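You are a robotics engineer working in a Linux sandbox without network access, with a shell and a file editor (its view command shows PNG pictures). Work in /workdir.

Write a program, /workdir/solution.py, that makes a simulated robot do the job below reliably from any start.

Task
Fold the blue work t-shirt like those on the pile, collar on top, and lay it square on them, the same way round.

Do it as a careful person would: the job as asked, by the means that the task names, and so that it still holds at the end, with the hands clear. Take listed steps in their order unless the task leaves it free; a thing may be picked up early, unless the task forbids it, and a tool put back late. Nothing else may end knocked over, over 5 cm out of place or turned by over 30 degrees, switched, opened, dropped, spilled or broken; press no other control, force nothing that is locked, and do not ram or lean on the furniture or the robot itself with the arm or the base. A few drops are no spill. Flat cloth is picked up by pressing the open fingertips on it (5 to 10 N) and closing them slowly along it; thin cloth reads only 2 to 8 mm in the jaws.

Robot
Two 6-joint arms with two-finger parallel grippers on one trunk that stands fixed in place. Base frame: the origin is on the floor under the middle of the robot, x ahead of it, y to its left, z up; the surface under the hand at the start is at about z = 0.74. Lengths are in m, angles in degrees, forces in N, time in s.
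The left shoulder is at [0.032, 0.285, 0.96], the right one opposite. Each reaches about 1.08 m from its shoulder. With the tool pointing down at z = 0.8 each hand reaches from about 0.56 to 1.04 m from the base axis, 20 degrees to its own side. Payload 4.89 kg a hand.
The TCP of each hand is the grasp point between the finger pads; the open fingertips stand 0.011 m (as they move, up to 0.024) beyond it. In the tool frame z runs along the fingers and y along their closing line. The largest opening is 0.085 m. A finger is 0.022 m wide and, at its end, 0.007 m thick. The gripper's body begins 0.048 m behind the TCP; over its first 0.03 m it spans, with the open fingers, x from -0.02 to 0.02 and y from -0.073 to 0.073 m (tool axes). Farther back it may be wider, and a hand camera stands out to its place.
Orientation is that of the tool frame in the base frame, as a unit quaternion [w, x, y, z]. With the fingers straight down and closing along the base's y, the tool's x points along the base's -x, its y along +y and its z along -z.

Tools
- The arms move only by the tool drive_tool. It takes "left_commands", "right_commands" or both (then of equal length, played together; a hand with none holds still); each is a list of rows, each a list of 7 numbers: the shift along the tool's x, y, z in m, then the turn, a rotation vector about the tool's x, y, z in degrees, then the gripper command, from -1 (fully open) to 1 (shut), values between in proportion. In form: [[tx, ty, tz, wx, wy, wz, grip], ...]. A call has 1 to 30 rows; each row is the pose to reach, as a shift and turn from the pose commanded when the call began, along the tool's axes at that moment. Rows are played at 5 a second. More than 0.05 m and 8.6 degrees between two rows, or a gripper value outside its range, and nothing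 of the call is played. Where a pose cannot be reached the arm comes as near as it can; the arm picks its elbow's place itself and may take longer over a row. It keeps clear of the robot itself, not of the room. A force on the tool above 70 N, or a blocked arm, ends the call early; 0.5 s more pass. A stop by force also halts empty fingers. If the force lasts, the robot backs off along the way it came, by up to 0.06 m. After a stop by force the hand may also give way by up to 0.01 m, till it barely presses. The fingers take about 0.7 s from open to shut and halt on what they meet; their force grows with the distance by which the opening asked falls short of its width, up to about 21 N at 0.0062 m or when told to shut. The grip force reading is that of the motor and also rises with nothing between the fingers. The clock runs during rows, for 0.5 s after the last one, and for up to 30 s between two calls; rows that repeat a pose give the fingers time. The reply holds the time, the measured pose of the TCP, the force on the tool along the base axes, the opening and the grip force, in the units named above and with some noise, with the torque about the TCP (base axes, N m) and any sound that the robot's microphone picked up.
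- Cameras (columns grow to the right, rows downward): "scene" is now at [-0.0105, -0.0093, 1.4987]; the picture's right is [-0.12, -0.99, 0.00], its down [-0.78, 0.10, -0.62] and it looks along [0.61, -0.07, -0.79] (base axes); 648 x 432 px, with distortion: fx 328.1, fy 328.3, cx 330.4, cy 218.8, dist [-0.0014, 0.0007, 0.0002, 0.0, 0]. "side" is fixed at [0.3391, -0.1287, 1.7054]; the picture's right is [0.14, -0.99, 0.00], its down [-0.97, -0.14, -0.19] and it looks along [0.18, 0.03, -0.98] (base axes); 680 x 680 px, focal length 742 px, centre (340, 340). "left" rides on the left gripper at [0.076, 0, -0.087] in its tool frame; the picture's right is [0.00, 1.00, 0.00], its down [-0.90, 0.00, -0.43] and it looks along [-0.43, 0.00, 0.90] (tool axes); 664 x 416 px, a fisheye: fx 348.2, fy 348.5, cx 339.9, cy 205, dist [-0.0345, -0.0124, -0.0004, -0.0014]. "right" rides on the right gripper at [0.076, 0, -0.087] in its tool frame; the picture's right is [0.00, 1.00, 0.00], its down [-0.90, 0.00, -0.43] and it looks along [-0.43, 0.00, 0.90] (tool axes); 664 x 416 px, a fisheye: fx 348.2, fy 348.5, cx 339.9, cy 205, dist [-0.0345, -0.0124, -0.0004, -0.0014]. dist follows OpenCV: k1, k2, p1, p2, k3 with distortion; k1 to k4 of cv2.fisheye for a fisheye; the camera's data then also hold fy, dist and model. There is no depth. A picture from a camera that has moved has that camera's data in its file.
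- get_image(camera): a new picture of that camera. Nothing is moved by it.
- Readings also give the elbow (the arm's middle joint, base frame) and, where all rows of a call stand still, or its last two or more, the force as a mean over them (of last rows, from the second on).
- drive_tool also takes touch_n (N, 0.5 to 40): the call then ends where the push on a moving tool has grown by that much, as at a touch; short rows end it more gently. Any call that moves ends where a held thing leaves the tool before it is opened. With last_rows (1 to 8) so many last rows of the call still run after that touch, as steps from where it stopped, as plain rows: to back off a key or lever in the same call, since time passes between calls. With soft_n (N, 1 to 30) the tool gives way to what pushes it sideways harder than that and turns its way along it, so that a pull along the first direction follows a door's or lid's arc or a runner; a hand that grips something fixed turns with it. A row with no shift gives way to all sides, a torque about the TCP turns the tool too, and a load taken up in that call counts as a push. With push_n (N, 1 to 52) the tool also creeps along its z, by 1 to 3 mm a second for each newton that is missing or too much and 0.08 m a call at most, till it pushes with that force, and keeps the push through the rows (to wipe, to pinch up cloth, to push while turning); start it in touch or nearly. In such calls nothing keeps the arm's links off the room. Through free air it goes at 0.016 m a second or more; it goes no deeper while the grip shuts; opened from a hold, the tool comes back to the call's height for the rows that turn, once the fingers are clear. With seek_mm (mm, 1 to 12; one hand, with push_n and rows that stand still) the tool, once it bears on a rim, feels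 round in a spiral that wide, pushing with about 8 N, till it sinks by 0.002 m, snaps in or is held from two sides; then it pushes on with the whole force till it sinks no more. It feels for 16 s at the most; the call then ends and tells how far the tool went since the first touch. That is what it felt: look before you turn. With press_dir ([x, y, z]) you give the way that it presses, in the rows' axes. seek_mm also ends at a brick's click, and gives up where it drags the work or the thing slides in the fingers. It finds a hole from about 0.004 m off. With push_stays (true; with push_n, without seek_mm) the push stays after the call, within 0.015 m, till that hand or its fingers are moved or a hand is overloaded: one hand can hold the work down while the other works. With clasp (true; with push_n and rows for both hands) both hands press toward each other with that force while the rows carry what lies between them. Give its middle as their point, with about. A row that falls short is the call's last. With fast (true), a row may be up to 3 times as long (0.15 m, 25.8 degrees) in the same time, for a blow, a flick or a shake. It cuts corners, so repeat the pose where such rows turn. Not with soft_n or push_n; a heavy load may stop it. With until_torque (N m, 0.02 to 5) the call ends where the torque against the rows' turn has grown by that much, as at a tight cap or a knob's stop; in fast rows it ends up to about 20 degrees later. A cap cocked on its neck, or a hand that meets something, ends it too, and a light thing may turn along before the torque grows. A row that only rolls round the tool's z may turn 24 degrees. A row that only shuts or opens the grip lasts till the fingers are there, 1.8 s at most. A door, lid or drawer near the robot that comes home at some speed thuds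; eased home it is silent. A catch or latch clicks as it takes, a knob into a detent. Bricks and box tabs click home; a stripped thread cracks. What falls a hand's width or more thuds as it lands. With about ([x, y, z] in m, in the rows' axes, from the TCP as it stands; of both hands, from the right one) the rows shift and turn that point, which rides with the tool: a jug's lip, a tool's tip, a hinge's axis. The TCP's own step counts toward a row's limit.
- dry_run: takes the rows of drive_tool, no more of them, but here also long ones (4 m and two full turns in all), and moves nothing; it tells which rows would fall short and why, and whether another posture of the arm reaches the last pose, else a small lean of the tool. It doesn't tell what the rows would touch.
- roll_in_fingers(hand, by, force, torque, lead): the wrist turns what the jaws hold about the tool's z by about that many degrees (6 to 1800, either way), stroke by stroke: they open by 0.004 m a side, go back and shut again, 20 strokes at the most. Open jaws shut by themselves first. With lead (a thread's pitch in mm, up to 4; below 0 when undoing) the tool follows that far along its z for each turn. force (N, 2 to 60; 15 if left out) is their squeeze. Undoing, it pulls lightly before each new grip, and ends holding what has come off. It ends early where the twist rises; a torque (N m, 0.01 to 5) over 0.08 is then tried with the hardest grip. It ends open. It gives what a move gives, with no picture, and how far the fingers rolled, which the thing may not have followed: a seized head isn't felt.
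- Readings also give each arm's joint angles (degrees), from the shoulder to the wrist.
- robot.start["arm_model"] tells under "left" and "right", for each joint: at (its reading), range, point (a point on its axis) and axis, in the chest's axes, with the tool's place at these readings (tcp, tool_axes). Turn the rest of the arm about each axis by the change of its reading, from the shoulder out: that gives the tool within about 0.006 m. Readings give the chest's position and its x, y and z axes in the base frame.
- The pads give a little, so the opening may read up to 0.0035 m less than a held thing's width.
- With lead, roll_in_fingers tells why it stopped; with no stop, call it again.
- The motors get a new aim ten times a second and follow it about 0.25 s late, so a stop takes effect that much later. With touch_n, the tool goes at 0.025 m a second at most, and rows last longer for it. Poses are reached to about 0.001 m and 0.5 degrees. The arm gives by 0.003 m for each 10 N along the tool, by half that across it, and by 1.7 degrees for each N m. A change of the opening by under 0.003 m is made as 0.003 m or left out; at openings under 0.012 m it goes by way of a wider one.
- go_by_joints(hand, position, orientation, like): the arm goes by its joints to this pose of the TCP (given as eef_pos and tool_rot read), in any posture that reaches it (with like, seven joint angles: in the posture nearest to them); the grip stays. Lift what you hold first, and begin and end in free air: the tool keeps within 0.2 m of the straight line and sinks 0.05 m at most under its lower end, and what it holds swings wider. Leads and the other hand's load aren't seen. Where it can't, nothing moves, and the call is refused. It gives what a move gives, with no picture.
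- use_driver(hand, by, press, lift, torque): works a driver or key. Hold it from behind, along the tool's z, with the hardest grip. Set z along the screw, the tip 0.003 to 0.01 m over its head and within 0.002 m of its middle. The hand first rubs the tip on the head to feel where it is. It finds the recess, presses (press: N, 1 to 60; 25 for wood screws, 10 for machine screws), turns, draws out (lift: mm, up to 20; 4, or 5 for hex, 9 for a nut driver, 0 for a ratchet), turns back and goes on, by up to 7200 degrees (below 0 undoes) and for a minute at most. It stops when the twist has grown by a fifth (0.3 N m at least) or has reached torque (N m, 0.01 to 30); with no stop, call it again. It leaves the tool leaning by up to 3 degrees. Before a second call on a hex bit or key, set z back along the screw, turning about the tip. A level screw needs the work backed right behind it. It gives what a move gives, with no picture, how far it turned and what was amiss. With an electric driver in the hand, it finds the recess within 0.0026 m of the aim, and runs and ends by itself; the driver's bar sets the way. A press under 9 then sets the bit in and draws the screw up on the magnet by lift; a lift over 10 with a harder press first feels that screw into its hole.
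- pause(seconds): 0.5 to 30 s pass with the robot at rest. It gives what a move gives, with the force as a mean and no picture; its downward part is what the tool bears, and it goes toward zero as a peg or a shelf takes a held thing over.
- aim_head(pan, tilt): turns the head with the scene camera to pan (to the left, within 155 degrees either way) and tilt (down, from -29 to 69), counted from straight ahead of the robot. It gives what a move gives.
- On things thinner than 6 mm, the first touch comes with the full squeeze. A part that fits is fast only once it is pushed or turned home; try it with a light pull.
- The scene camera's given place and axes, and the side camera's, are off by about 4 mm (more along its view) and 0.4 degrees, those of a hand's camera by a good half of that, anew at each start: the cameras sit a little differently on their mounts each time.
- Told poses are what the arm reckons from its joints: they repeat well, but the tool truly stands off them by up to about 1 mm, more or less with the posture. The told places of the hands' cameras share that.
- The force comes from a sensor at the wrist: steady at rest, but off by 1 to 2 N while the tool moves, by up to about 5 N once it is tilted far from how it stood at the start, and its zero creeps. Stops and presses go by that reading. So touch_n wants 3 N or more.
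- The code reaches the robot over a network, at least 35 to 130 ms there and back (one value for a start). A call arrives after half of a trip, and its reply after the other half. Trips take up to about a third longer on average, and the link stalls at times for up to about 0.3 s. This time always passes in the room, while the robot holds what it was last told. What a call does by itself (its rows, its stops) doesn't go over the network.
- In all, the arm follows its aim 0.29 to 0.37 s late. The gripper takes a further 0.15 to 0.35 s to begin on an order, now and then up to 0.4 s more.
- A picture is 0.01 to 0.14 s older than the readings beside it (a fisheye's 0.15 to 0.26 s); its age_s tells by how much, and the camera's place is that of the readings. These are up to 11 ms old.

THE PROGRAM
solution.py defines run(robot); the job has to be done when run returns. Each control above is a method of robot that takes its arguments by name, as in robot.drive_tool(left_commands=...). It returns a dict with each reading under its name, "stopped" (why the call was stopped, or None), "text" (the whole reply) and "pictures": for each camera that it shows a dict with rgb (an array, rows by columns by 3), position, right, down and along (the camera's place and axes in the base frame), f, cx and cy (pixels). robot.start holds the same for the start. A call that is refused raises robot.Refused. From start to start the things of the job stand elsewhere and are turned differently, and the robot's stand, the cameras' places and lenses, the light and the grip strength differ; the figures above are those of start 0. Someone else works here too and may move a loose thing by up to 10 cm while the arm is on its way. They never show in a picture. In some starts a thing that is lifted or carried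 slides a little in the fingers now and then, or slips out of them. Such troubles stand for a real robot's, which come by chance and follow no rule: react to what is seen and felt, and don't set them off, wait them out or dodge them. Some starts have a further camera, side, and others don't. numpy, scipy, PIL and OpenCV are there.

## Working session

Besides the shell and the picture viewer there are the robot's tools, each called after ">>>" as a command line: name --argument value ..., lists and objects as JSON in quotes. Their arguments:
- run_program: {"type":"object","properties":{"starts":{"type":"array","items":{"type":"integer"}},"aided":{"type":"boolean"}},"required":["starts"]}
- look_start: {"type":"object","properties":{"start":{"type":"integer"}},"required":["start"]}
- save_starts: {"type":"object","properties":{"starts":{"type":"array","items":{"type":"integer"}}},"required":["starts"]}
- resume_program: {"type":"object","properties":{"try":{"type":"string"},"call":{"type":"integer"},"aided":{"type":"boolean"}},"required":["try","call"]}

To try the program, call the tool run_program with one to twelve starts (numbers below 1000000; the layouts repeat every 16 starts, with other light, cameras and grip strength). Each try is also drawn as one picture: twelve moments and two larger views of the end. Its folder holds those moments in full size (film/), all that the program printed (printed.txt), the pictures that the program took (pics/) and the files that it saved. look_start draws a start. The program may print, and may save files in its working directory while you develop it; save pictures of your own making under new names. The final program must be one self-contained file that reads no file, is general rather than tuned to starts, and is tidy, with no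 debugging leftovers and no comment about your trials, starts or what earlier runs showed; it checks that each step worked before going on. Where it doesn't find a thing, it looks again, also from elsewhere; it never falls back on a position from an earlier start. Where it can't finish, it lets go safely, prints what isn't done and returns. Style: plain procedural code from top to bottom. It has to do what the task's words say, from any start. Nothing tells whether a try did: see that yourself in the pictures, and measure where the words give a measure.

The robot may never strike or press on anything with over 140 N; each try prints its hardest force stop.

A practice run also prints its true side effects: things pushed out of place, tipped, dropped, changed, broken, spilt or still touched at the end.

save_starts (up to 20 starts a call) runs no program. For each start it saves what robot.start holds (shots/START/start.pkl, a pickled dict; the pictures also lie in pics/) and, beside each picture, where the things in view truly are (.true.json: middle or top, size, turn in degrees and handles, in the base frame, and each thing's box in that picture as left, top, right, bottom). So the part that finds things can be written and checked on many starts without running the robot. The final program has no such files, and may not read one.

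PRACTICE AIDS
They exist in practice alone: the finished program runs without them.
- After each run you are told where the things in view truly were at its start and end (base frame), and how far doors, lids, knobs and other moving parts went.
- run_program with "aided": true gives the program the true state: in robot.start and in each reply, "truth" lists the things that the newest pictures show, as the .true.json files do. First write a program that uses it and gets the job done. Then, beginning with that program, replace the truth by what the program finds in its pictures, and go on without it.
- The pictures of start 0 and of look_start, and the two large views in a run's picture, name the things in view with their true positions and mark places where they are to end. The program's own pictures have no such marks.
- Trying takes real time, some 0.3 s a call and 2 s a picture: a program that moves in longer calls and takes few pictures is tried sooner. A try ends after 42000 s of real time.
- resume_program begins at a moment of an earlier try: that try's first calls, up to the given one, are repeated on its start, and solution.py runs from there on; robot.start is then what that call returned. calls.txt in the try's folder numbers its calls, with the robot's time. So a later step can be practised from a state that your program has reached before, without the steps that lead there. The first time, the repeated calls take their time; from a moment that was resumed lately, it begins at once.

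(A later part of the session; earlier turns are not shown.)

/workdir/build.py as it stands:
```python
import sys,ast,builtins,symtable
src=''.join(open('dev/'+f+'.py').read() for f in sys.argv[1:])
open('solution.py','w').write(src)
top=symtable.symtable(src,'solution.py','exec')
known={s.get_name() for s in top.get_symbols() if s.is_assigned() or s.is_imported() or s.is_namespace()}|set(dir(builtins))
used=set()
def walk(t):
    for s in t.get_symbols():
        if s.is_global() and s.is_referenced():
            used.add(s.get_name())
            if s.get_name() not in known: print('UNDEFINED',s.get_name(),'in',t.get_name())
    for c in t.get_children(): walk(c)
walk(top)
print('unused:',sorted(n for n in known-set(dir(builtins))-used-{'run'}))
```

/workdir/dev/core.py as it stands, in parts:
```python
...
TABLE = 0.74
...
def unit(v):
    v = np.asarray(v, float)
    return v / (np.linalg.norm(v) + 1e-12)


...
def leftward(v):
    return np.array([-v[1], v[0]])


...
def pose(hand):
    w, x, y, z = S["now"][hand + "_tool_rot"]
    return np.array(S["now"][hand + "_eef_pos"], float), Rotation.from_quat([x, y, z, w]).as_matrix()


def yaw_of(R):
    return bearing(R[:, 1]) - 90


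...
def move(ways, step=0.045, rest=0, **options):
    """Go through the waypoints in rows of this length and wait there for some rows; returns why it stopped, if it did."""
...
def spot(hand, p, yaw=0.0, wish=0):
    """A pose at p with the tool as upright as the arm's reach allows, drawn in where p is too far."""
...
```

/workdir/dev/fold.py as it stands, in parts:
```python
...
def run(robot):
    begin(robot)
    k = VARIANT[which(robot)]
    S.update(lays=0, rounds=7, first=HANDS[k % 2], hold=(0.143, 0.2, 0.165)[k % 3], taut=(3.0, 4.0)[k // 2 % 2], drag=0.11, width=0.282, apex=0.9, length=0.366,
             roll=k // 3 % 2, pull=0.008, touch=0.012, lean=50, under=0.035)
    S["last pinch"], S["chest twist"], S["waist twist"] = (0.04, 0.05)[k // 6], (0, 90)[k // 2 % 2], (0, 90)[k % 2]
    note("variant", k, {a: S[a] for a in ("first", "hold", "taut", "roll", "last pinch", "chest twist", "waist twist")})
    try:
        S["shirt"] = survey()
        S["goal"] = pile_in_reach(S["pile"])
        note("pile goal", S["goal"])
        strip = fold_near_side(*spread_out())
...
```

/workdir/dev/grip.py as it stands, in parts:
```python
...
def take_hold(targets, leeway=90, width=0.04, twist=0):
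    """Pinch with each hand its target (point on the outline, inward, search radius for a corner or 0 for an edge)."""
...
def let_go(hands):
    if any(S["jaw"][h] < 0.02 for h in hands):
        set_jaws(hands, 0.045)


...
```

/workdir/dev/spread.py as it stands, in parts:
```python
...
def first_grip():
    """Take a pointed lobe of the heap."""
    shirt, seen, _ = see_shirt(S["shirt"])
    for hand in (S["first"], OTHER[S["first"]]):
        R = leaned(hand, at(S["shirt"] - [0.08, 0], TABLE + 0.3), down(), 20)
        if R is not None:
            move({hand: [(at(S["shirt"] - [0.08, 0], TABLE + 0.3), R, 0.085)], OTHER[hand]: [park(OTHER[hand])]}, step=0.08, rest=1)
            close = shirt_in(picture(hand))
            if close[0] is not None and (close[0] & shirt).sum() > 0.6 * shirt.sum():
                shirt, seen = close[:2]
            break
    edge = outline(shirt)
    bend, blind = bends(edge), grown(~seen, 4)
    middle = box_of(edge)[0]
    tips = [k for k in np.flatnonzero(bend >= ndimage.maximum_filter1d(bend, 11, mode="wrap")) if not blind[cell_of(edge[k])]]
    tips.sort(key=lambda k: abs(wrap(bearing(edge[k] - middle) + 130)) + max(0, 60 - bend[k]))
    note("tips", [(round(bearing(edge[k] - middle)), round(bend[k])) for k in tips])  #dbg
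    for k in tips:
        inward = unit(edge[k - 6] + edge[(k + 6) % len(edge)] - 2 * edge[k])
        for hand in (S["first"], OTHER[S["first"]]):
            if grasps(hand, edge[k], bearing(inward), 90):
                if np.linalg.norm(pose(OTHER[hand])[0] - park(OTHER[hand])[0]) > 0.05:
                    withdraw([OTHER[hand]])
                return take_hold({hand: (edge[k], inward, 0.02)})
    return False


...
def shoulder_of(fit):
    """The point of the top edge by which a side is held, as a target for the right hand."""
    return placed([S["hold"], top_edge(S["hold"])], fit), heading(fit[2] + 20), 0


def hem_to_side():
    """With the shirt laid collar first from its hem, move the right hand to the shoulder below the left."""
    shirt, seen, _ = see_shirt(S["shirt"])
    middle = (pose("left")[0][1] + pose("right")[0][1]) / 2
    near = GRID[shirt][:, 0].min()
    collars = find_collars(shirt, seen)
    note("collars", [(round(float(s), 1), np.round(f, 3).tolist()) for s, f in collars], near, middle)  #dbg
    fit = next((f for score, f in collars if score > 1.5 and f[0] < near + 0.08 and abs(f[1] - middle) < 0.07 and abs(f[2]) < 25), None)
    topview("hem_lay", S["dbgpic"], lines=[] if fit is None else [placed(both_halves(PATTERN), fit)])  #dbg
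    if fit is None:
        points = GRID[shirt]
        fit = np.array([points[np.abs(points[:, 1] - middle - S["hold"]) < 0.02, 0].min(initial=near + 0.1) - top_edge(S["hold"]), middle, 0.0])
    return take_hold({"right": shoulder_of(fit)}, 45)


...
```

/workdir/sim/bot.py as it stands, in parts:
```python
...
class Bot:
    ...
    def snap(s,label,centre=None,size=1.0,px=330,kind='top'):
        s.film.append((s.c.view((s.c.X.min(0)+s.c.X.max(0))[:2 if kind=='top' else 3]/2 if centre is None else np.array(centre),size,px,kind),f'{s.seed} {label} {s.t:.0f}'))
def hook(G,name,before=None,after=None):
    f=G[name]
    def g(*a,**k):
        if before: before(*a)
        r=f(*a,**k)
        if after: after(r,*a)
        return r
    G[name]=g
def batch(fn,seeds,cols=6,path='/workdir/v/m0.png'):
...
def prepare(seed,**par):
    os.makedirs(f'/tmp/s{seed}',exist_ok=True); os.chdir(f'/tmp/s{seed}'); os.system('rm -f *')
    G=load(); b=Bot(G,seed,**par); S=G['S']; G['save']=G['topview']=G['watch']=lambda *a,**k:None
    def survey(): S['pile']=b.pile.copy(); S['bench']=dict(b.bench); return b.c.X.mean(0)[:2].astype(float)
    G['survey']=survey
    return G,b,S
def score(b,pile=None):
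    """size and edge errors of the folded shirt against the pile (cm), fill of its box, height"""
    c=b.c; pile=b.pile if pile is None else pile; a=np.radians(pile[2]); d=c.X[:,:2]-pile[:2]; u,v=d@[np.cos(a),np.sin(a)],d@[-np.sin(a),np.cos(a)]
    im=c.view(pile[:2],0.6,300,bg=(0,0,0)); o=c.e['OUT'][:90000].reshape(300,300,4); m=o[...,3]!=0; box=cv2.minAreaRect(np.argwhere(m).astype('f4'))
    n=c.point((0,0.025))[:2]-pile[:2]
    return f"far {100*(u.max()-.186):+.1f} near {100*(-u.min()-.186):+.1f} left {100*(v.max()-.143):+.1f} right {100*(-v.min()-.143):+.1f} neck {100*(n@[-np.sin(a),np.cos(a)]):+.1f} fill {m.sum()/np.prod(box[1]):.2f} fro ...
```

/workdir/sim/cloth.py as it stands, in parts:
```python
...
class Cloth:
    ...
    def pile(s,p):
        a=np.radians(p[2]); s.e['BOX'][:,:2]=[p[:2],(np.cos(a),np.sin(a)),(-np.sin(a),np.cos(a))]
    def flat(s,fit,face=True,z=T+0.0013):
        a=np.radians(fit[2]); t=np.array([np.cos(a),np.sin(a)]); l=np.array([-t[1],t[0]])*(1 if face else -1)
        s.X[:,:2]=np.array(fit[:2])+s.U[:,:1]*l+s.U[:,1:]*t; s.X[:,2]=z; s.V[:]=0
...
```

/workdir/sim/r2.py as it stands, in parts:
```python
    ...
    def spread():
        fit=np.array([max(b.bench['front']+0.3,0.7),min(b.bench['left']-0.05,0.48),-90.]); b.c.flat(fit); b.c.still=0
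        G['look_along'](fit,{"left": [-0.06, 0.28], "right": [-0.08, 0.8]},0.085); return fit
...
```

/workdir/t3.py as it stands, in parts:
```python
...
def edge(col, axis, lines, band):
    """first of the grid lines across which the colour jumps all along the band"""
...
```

View /workdir/v/m0.png

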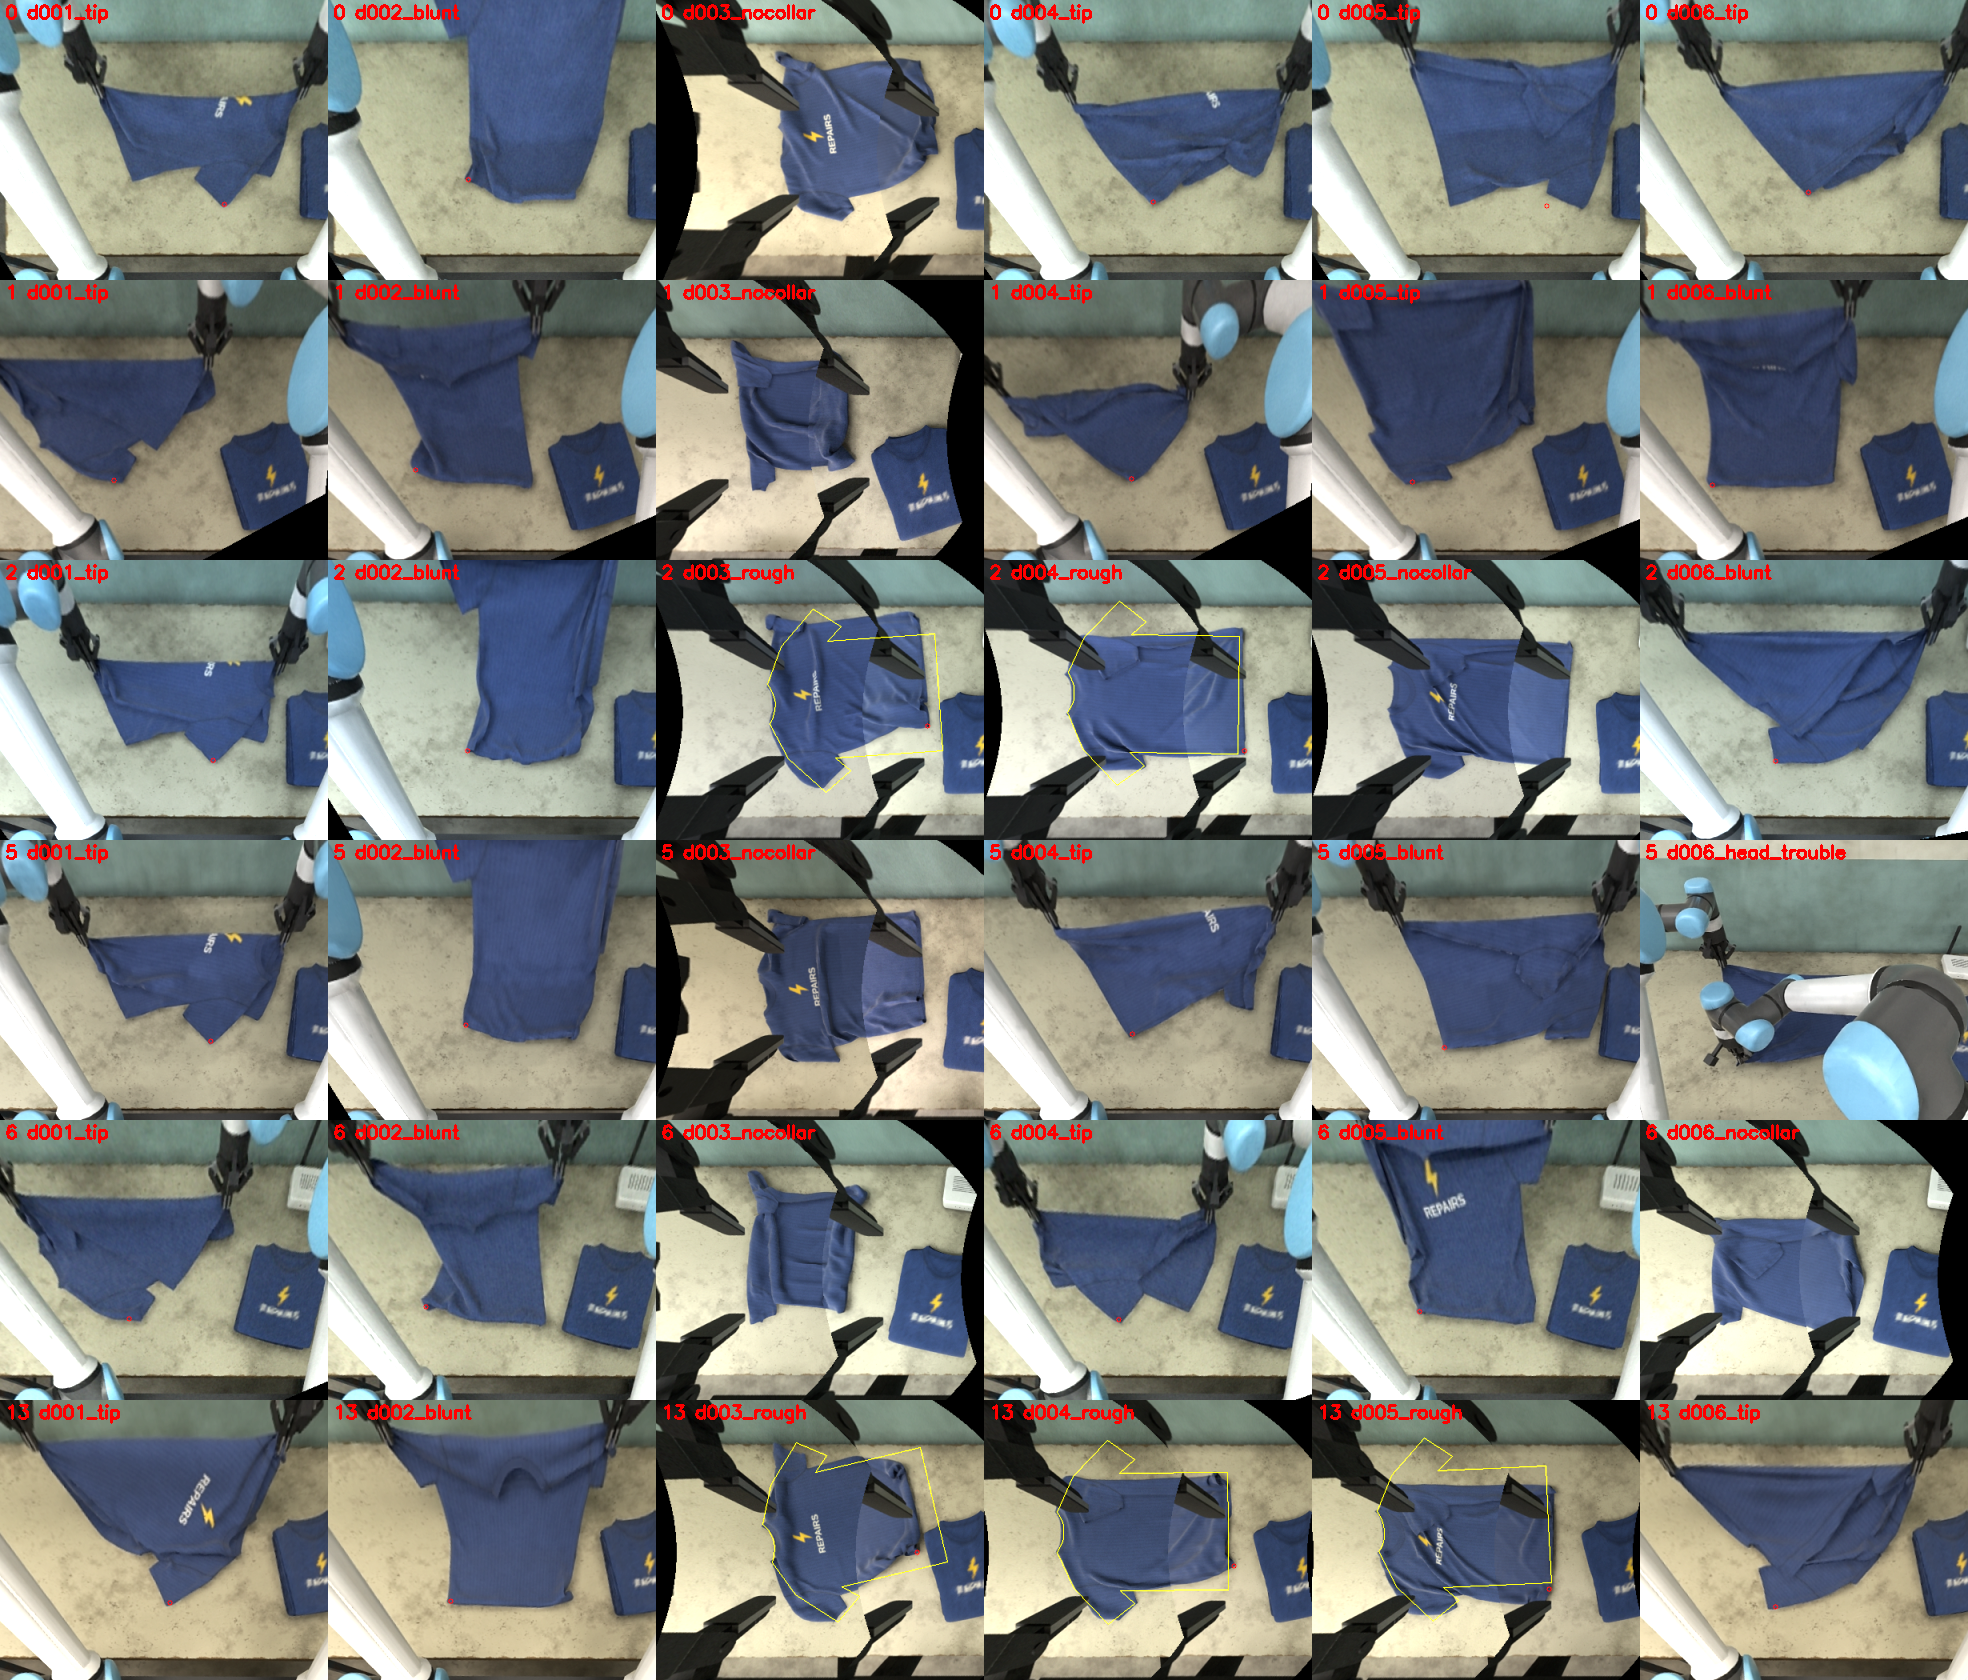

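```bash
cd /workdir; python3 - <<'E'
import re
p='dev/spread.py'; s=open(p).read()
s=s.replace('''    for k in tips:
        inward = unit(edge[k - 6] + edge[(k + 6) % len(edge)] - 2 * edge[k])
        for hand''','''    for k in tips:
        inward = leftward(unit(edge[(k + 6) % len(edge)] - edge[k - 6]))
        if any(np.linalg.norm(edge[k] - p) < 0.03 for p in S["tried"]):
            continue
        for hand''')
s=s.replace('''                return take_hold({hand: (edge[k], inward, 0.02)})
    return False''','''                S["tried"].append(edge[k])
                return take_hold({hand: (edge[k], inward, 0.02 if bend[k] > 40 else 0)})
    S["tried"] = []
    return False''')
s=s.replace('''    return take_hold({"right": shoulder_of(fit)}, 45)
''','''    let_go(["right"])
    move({"left": [spot("left", pose("left")[0] + [-0.15, 0.2, 0], yaw_of(pose("left")[1]))],
          "right": [spot("right", [0.6, middle - 0.15, TABLE + 0.2], yaw_of(pose("right")[1]))]}, step=0.07)
    return take_hold({"right": shoulder_of(fit)}, 60)
''')
open(p,'w').write(s)
p='dev/fold.py'; s=open(p).read()
s=s.replace('S.update(lays=0,','S.update(lays=0, tried=[],')
open(p,'w').write(s)
E
python3 - <<'E'
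import sys; sys.path.insert(0,'/workdir/sim')
import numpy as np
src=''.join(open('/workdir/dev/'+f+'.py').read() for f in 'core shape survey grip spread fold'.split())
G={}; exec(src,G)
m=np.zeros(G['GRID'].shape[:2],bool); m[100:200,400:500]=1
e=G['outline'](m); b=G['bends'](e); print(b.max(),b.min())
k=int(b.argmax()); print(e[k],e.mean(0),G['leftward'](G['unit'](e[(k+6)%len(e)]-e[k-6])))
E
cat > sim/r3.py <<'E'
from bot import *
import traceback
def one(seed):
    G,b,S=prepare(seed); t0=time.time(); orig=G['first_grip'],G['second_grip']
    def first():
        G['first_grip']=orig[0]
        G['withdraw'](G['HANDS'])
        x=max(b.bench['front']+0.1,0.45); y=G['work_y'](0.7); b.c.flat([x+0.64,y,180],seed//16%2==1); b.c.still=0
        return G['take_hold']({'left':(np.array([x,y+0.22]),G['heading'](-45),0.045),'right':(np.array([x,y-0.22]),G['heading'](45),0.045)})
    def second(h): G['second_grip']=orig[1]; S['newer']='left'; return 0.41
    G['first_grip'],G['second_grip']=first,second
    for n in ('lay_end','hem_to_side','inspect_side'): hook(G,n,after=lambda r,*a,n=n:b.snap(n,size=1.0,px=250))
    for n in ('inspect_strip','inspect_packet'): hook(G,n,after=lambda r,*a,n=n:b.snap(n,size=0.75,px=250))
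    try: G['run'](b)
    except Exception: b.warn.insert(0,traceback.format_exc()[-400:])
    b.snap('end',b.pile[:2],0.6,250); return b.film[:4]+b.film[4:][-4:],f'{seed} t={b.t:.0f} lays={S["lays"]} real={time.time()-t0:.0f} {score(b)} {b.warn[:2]}'
batch(one,[int(a) for a in sys.argv[1:]],8)
E
python3 build.py core shape survey grip spread fold; cd sim; export OMP_NUM_THREADS=1 OPENBLAS_NUM_THREADS=1; timeout 560 python3 r3.py 0 1 2 5 6 13
```

```text
83.69738447897547 0.0
[ 0.40109135 -0.19890865] [ 0.54849958 -0.05150042] [0.70710678 0.70710678]
unused: ['clearance', 'side_line']
the shirt could not be spread out
the shirt could not be spread out
the shirt could not be spread out
the shirt could not be spread out
the shirt could not be spread out
the shirt could not be spread out
0 t=212 lays=7 real=43 far +9.8 near -9.1 left +66.9 right -31.6 neck +78.4 fill 0.78 front 0.60 top 4.3 []
1 t=216 lays=7 real=46 far +50.6 near -37.5 left +58.9 right -29.6 neck +49.0 fill nan front nan top 2.5 ['clearance -0.010 [0.76 0.7  1.02] [0.48 0.46 0.88] run>spread_out>hem_to_side>take_hold>hover>move>play', 'clearance -0.010 [0.76 0.7  1.02] [0.48 0.46 0.88] run>spread_out>hem_to_side>take_hold>hover>move>play']
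2 t=169 lays=7 real=37 far -8.2 near -0.8 left +64.7 right -33.4 neck +42.6 fill 0.50 front 0.94 top 2.7 []
5 t=212 lays=7 real=43 far +10.1 near -4.7 left +80.0 right -48.1 neck +79.4 fill nan front nan top 2.9 []
6 t=216 lays=7 real=53 far +26.4 near +1.9 left +78.1 right -45.3 neck +82.4 fill 0.73 front 0.60 top -0.2 ['clearance -0.012 [0.91 0.46 0.91] [0.45 0.23 0.88] run>spread_out>next_grip>take_hold>hover>move>play', 'clearance -0.012 [0.91 0.46 0.91] [0.45 0.23 0.88] run>spread_out>next_grip>take_hold>hover>move>play']
13 t=206 lays=7 real=46 far +20.9 near -23.4 left +95.5 right -55.7 neck +45.3 fill nan front nan top 0.5 ['clearance -0.003 [0.69 0.59 0.86] [0.48 0.4  0.88] run>spread_out>next_grip>take_hold>hover>move>play', 'clearance -0.003 [0.69 0.59 0.86] [0.48 0.4  0.88] run>spread_out>next_grip>take_hold>hover>move>play']/workdir/sim/bot.py:165: RuntimeWarning: invalid value encountered in scalar divide
  return f"far {100*(u.max()-.186):+.1f} near {100*(-u.min()-.186):+.1f} left {100*(v.max()-.143):+.1f} right {100*(-v.min()-.143):+.1f} neck {100*(n@[-np.sin(a),np.cos(a)]):+.1f} fill {m.sum()/np.prod(box[1]):.2f} front {(o[...,3]<0).sum()/m.sum():.2f} top {100*(c.X[:,2].max()-0.779):.1f}"
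```

View /workdir/v/m0.png

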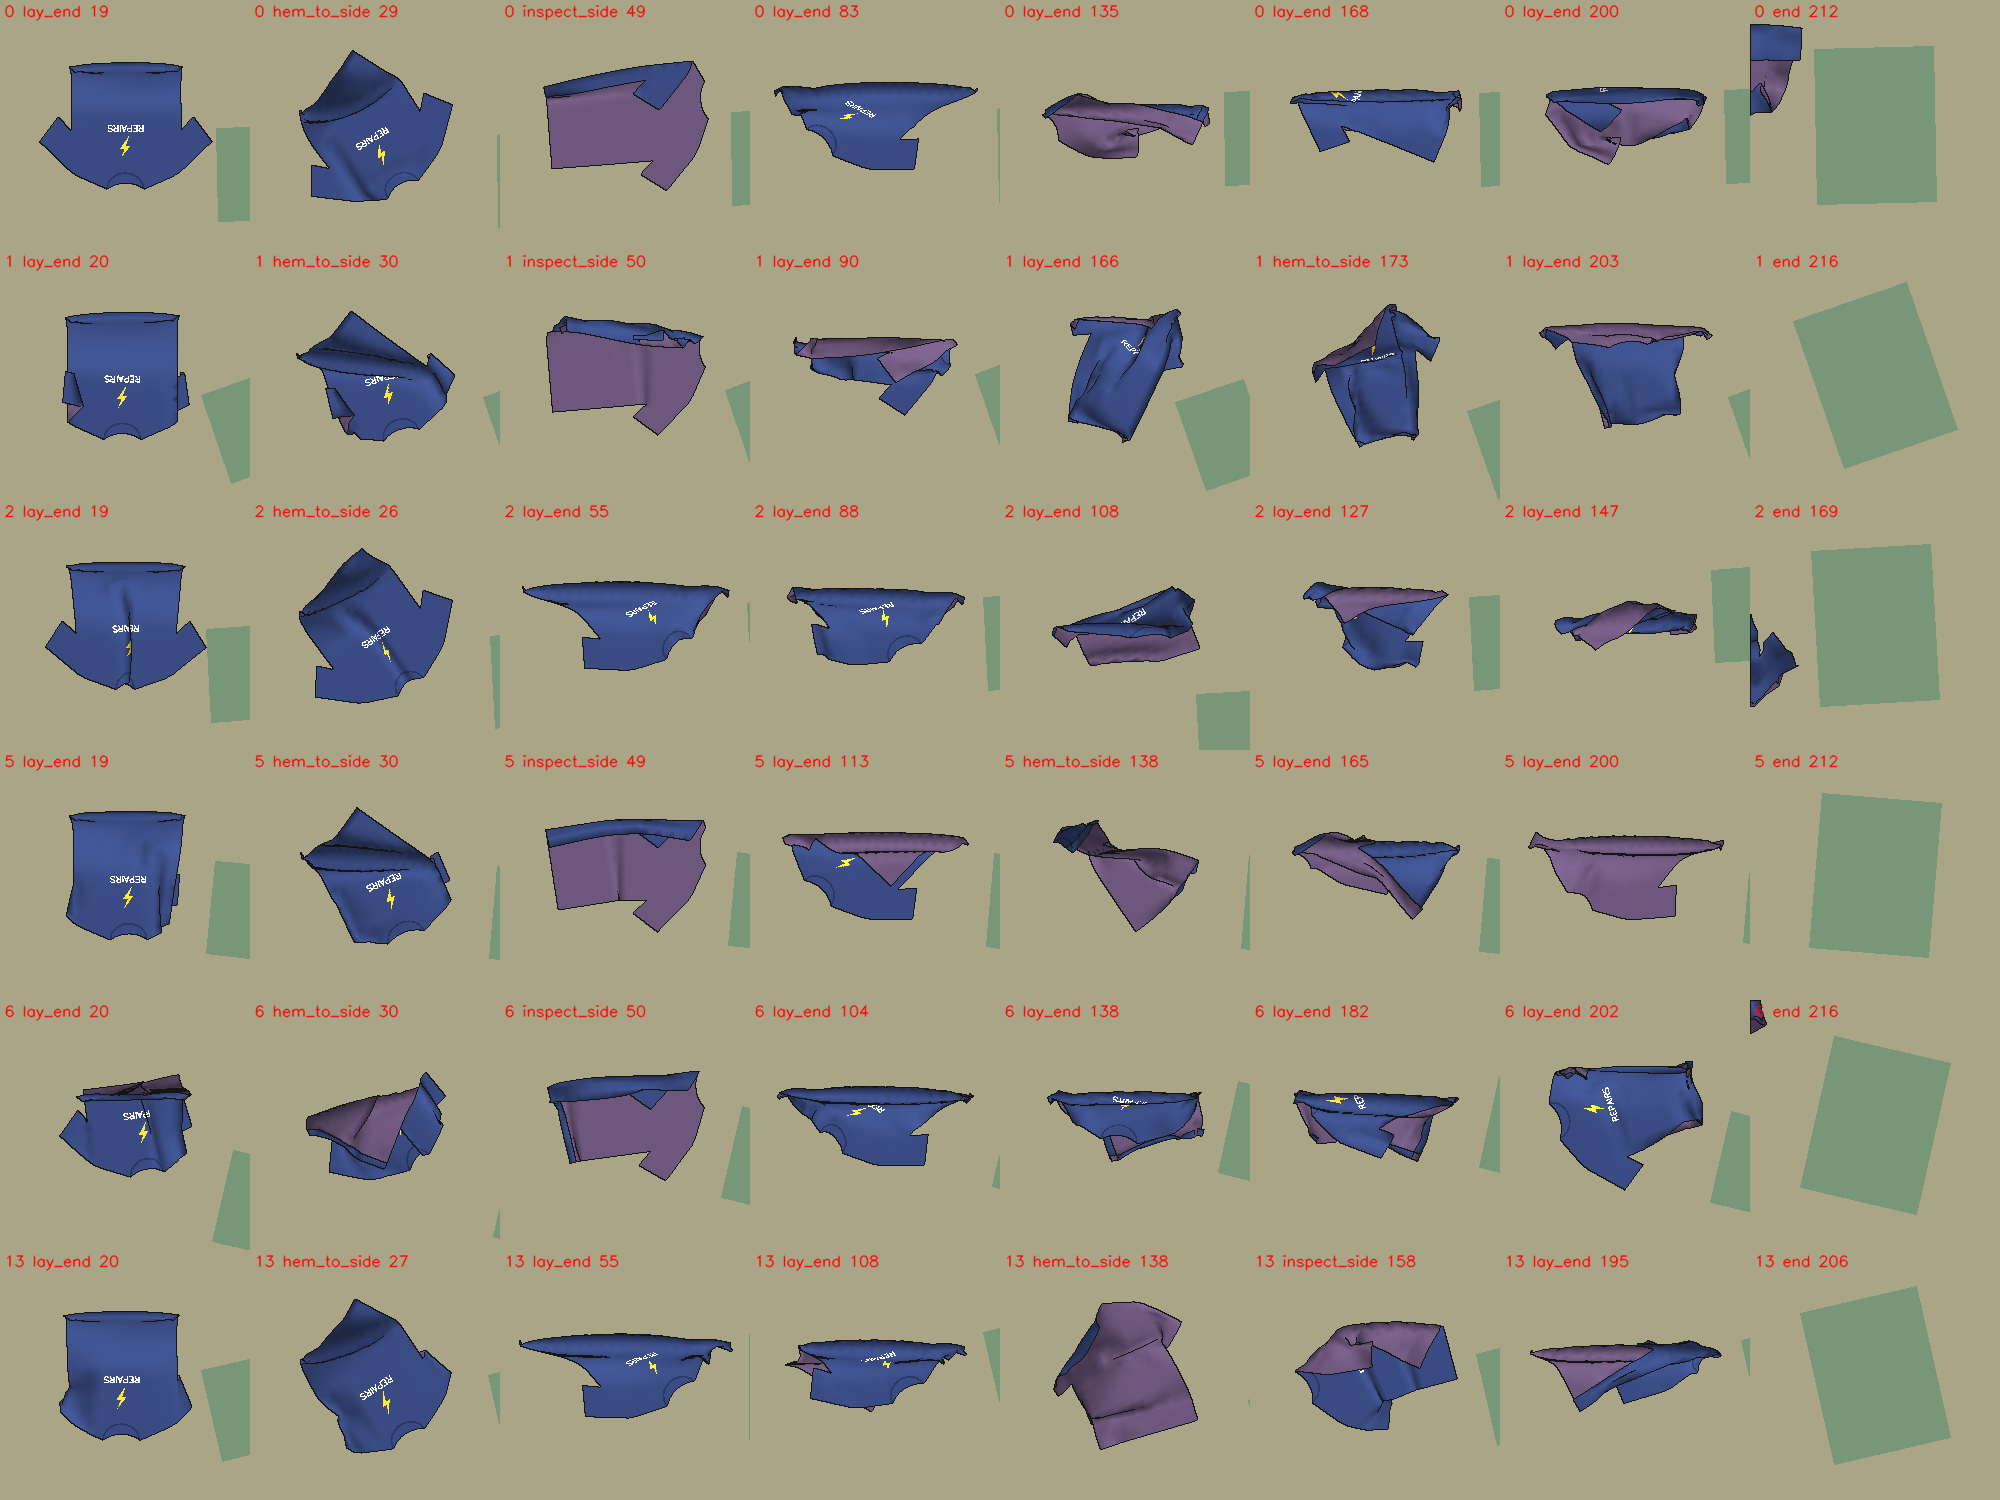

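```bash
cd /workdir; grep -v "pic \|truth" /tmp/s0/log.txt | cut -c1-220 | head -70
```

```text
variant 0 {'first': 'left', 'hold': 0.143, 'taut': 3.0, 'roll': 0, 'last pinch': 0.04, 'chest twist': 0, 'waist twist': 0}
pile goal [0.542, -0.512, 1.0]
t=2.7 n=7 real=0 | l [0.42 0.62 1.05] F[0.0, 0.0, 0.0] w=0.045 | r [ 0.42 -0.4   1.05] F[0.0, 0.0, 0.0] w=0.045
t=5.0 n=8 real=0 | l [0.45  0.244 0.882] F[0.0, 0.0, 0.0] w=0.045 | r [ 0.45  -0.196  0.882] F[0.0, 0.0, 0.0] w=0.045
target left [0.45, 0.244] [0.707, -0.707] 0.045 -> [0.467, 0.23] [0.698, -0.716]
target right [0.45, -0.196] [0.707, 0.707] 0.045 -> [0.463, -0.183] [0.716, 0.698]
t=7.2 n=5 real=0 | l [0.467 0.23  0.762] F[0.0, 0.0, 0.0] w=0.04 | r [ 0.463 -0.183  0.762] F[0.0, 0.0, 0.0] w=0.04
t=8.7 n=2 real=0 | l [0.467 0.23  0.764] F[0.1, -0.4, 0.3] w=0.004 | r [ 0.463 -0.183  0.764] F[0.1, 0.4, 0.3] w=0.004
t=11.6 n=11 real=1 | l [0.5   0.205 1.4  ] F[0.0, -0.5, -0.5] w=0.004 | r [ 0.5   -0.205  1.4  ] F[0.0, 0.5, -0.5] w=0.004
t=13.4 n=11 real=0 | l [0.5   0.231 1.4  ] F[0.0, -2.9, -0.5] w=0.004 | r [ 0.5   -0.231  1.4  ] F[-0.0, 2.9, -0.5] w=0.004
hanging 0.656 223 0.463
t=19.3 n=19 real=1 | l [0.97  0.224 0.988] F[-0.1, -1.9, -0.2] w=0.004 | r [ 0.97  -0.224  0.988] F[-0.1, 1.9, -0.3] w=0.004
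collars [(8.0, [0.484, -0.0, -0.033])] 0.484 0.0
t=22.1 n=1 real=0 | l [0.97  0.224 0.988] F[-0.0, -0.1, -0.3] w=0.004 | r [ 0.97  -0.224  0.988] F[0.0, 0.0, 0.0] w=0.045
t=24.0 n=6 real=0 | l [0.82  0.424 0.988] F[0.1, -0.2, -0.4] w=0.004 | r [ 0.6  -0.15  0.94] F[0.0, 0.0, 0.0] w=0.045
t=25.9 n=6 real=0 | l [0.82  0.424 0.988] F[0.1, -0.2, -0.4] w=0.004 | r [0.514 0.143 0.882] F[0.0, 0.0, 0.0] w=0.045
target right [0.514, 0.143] [0.94, 0.341] 0 -> [0.481, 0.13] [0.94, 0.341]
t=27.8 n=5 real=0 | l [0.82  0.424 0.988] F[0.0, 0.0, 0.0] w=0.004 | r [0.481 0.13  0.762] F[0.0, 0.0, 0.0] w=0.04
t=29.4 n=2 real=0 | l [0.82  0.424 0.988] F[0.0, -0.1, -0.3] w=0.004 | r [0.481 0.13  0.764] F[0.1, -0.2, 0.2] w=0.004
t=32.7 n=13 real=1 | l [0.5  0.28 1.4 ] F[-0.0, -0.3, -0.4] w=0.004 | r [ 0.5  -0.28  1.4 ] F[0.0, 0.3, -0.6] w=0.004
t=35.0 n=7 real=0 | l [0.5  0.32 1.4 ] F[0.0, -2.7, -0.4] w=0.004 | r [ 0.5  -0.32  1.4 ] F[-0.0, 2.7, -0.6] w=0.004
hanging 0.468 0 0.64
t=41.1 n=20 real=1 | l [0.913 0.385 0.804] F[-0.4, -2.3, -0.1] w=0.004 | r [ 0.848 -0.245  0.804] F[0.1, 2.3, -0.3] w=0.004
t=42.8 n=5 real=0 | l [0.799 0.368 0.776] F[-0.3, -1.0, 1.1] w=0.004 | r [ 0.864 -0.228  0.776] F[0.2, 0.5, 0.0] w=0.004
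t=44.2 n=1 real=0 | l [0.799 0.368 0.776] F[0.0, 0.0, 0.0] w=0.045 | r [ 0.864 -0.228  0.776] F[0.0, 0.0, 0.0] w=0.045
t=48.5 n=18 real=1 | l [0.645 0.48  1.01 ] F[0.0, 0.0, 0.0] w=0.085 | r [ 0.645 -0.08   1.01 ] F[0.0, 0.0, 0.0] w=0.085
collars [] [0.725, -0.28, 90.0]
t=51.6 n=8 real=0 | l [0.645 0.48  1.01 ] F[0.0, 0.0, 0.0] w=0.085 | r [0.509 0.354 0.882] F[0.0, 0.0, 0.0] w=0.045
target right [0.509, 0.354] [0.707, -0.707] 0.045 -> [0.518, 0.338] [0.742, -0.671]
t=53.6 n=5 real=0 | l [0.645 0.48  1.01 ] F[0.0, 0.0, 0.0] w=0.085 | r [0.518 0.338 0.762] F[0.0, 0.0, 0.0] w=0.04
t=55.1 n=2 real=0 | l [0.645 0.48  1.01 ] F[0.0, 0.0, 0.0] w=0.085 | r [0.518 0.338 0.764] F[0.3, -0.2, 0.3] w=0.004
t=59.8 n=20 real=1 | l [0.42 0.62 1.05] F[0.0, 0.0, 0.0] w=0.045 | r [ 0.55 -0.1   1.56] F[0.0, -0.0, -1.0] w=0.004
hanging 0.84 94 0.0
t=64.1 n=11 real=1 | l [0.42 0.62 1.05] F[0.0, 0.0, 0.0] w=0.045 | r [ 0.55 -0.3   1.36] F[-0.0, 0.0, -0.5] w=0.004
t=68.4 n=11 real=1 | l [ 0.448 -0.067  0.882] F[0.0, 0.0, 0.0] w=0.045 | r [ 0.55 -0.3   1.36] F[0.0, 0.0, -0.6] w=0.004
target left [0.448, -0.067] [0.0, -1.0] 0.045 -> [0.455, -0.076] [-0.01, -1.0]
t=70.4 n=5 real=0 | l [ 0.455 -0.076  0.762] F[0.0, 0.0, 0.0] w=0.04 | r [ 0.55 -0.3   1.36] F[0.0, 0.0, -0.6] w=0.004
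t=71.9 n=2 real=0 | l [ 0.455 -0.076  0.764] F[-0.0, -0.1, 0.0] w=0.004 | r [ 0.55 -0.3   1.36] F[0.0, 0.0, -0.6] w=0.004
t=75.6 n=15 real=1 | l [0.5   0.434 1.4  ] F[-0.0, -3.1, -0.5] w=0.004 | r [ 0.5   -0.326  1.4  ] F[0.0, 3.1, -0.5] w=0.004
t=77.4 n=3 real=0 | l [0.5   0.461 1.4  ] F[-0.1, -5.4, -0.5] w=0.004 | r [ 0.5   -0.352  1.4  ] F[0.1, 5.4, -0.5] w=0.004
hanging 0.428 291 0.813
t=83.1 n=18 real=1 | l [0.798 0.523 0.884] F[-0.1, -4.6, -0.4] w=0.004 | r [ 0.798 -0.276  0.884] F[0.0, 4.6, -0.3] w=0.004
near end [0.487, 0.06] [0.538, 0.286] [0.487, -0.025] blunt True off -0.063 right
t=85.8 n=1 real=0 | l [0.798 0.523 0.884] F[0.0, 0.0, 0.0] w=0.045 | r [ 0.798 -0.276  0.884] F[0.0, 0.0, 0.0] w=0.045
t=88.0 n=7 real=0 | l [0.538 0.286 0.882] F[0.0, 0.0, 0.0] w=0.045 | r [ 0.487 -0.025  0.882] F[0.0, 0.0, 0.0] w=0.045
target left [0.538, 0.286] [0.707, -0.707] 0.045 -> [0.539, 0.282] [0.705, -0.709]
target right [0.487, -0.025] [0.707, 0.707] 0.045 -> [0.486, -0.018] [0.744, 0.668]
t=90.1 n=5 real=0 | l [0.539 0.282 0.762] F[0.0, 0.0, 0.0] w=0.04 | r [ 0.486 -0.018  0.762] F[0.0, 0.0, 0.0] w=0.04
t=91.6 n=2 real=0 | l [0.539 0.282 0.764] F[0.1, -0.0, 0.1] w=0.004 | r [ 0.486 -0.018  0.764] F[0.0, 0.0, -0.0] w=0.004
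t=94.5 n=11 real=1 | l [0.5   0.152 1.4  ] F[0.0, -0.4, -0.7] w=0.004 | r [ 0.5   -0.152  1.4  ] F[-0.0, 0.4, -0.3] w=0.004
t=96.0 n=14 real=0 | l [0.5  0.17 1.4 ] F[-0.1, -3.1, -0.7] w=0.004 | r [ 0.5  -0.17  1.4 ] F[0.1, 3.1, -0.2] w=0.004
hanging 0.648 0 0.34
t=101.9 n=19 real=1 | l [0.97  0.163 0.979] F[-0.1, -1.5, -0.3] w=0.004 | r [ 0.97  -0.163  0.979] F[-0.1, 1.6, -0.1] w=0.004
collars [] 0.514 0.0
t=104.6 n=1 real=0 | l [0.97  0.163 0.979] F[-0.0, -0.1, -0.3] w=0.004 | r [ 0.97  -0.163  0.979] F[0.0, 0.0, 0.0] w=0.045
t=106.6 n=6 real=0 | l [0.82  0.363 0.979] F[0.0, -0.3, -0.3] w=0.004 | r [ 0.6  -0.15  0.94] F[0.0, 0.0, 0.0] w=0.045
t=108.5 n=6 real=0 | l [0.82  0.363 0.979] F[0.0, -0.3, -0.3] w=0.004 | r [0.614 0.143 0.882] F[0.0, 0.0, 0.0] w=0.045
target right [0.614, 0.143] [0.94, 0.342] 0 ->
t=112.8 n=17 real=1 | l [0.55 0.1  1.56] F[-0.0, -0.0, -1.0] w=0.004 | r [ 0.42 -0.4   1.05] F[0.0, 0.0, 0.0] w=0.045
hanging 0.688 0 0.0
t=117.1 n=11 real=1 | l [0.55  0.3   1.208] F[0.0, -0.0, -0.5] w=0.004 | r [ 0.42 -0.4   1.05] F[0.0, 0.0, 0.0] w=0.045
t=121.0 n=9 real=1 | l [0.55  0.3   1.208] F[0.0, -0.0, -0.5] w=0.004 | r [ 0.533 -0.006  0.882] F[0.0, 0.0, 0.0] w=0.045
target right [0.533, -0.006] [0.0, 1.0] 0.045 -> [0.527, 0.012] [0.009, 1.0]
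t=123.0 n=5 real=0 | l [0.55  0.3   1.208] F[0.0, -0.0, -0.5] w=0.004 | r [0.527 0.012 0.762] F[0.0, 0.0, 0.0] w=0.04
t=124.5 n=2 real=0 | l [0.55  0.3   1.208] F[0.0, -0.1, -0.6] w=0.004 | r [0.527 0.012 0.764] F[0.1, -0.1, 0.3] w=0.004
t=127.6 n=12 real=1 | l [0.5   0.304 1.4  ] F[0.0, -2.4, -0.4] w=0.004 | r [ 0.5   -0.304  1.4  ] F[-0.0, 2.5, -0.6] w=0.004
t=129.0 n=6 real=0 | l [0.5   0.322 1.4  ] F[0.0, -4.9, -0.4] w=0.004 | r [ 0.5   -0.322  1.4  ] F[-0.0, 4.9, -0.6] w=0.004
hanging 0.276 0 0.645
t=134.6 n=17 real=1 | l [0.646 0.354 0.849] F[-0.0, -3.6, -0.3] w=0.004 | r [ 0.646 -0.276  0.849] F[-0.1, 3.6, -0.5] w=0.004
near end [0.472, 0.012] [0.564, 0.306] [0.523, -0.238] blunt False off -0.027 left
```

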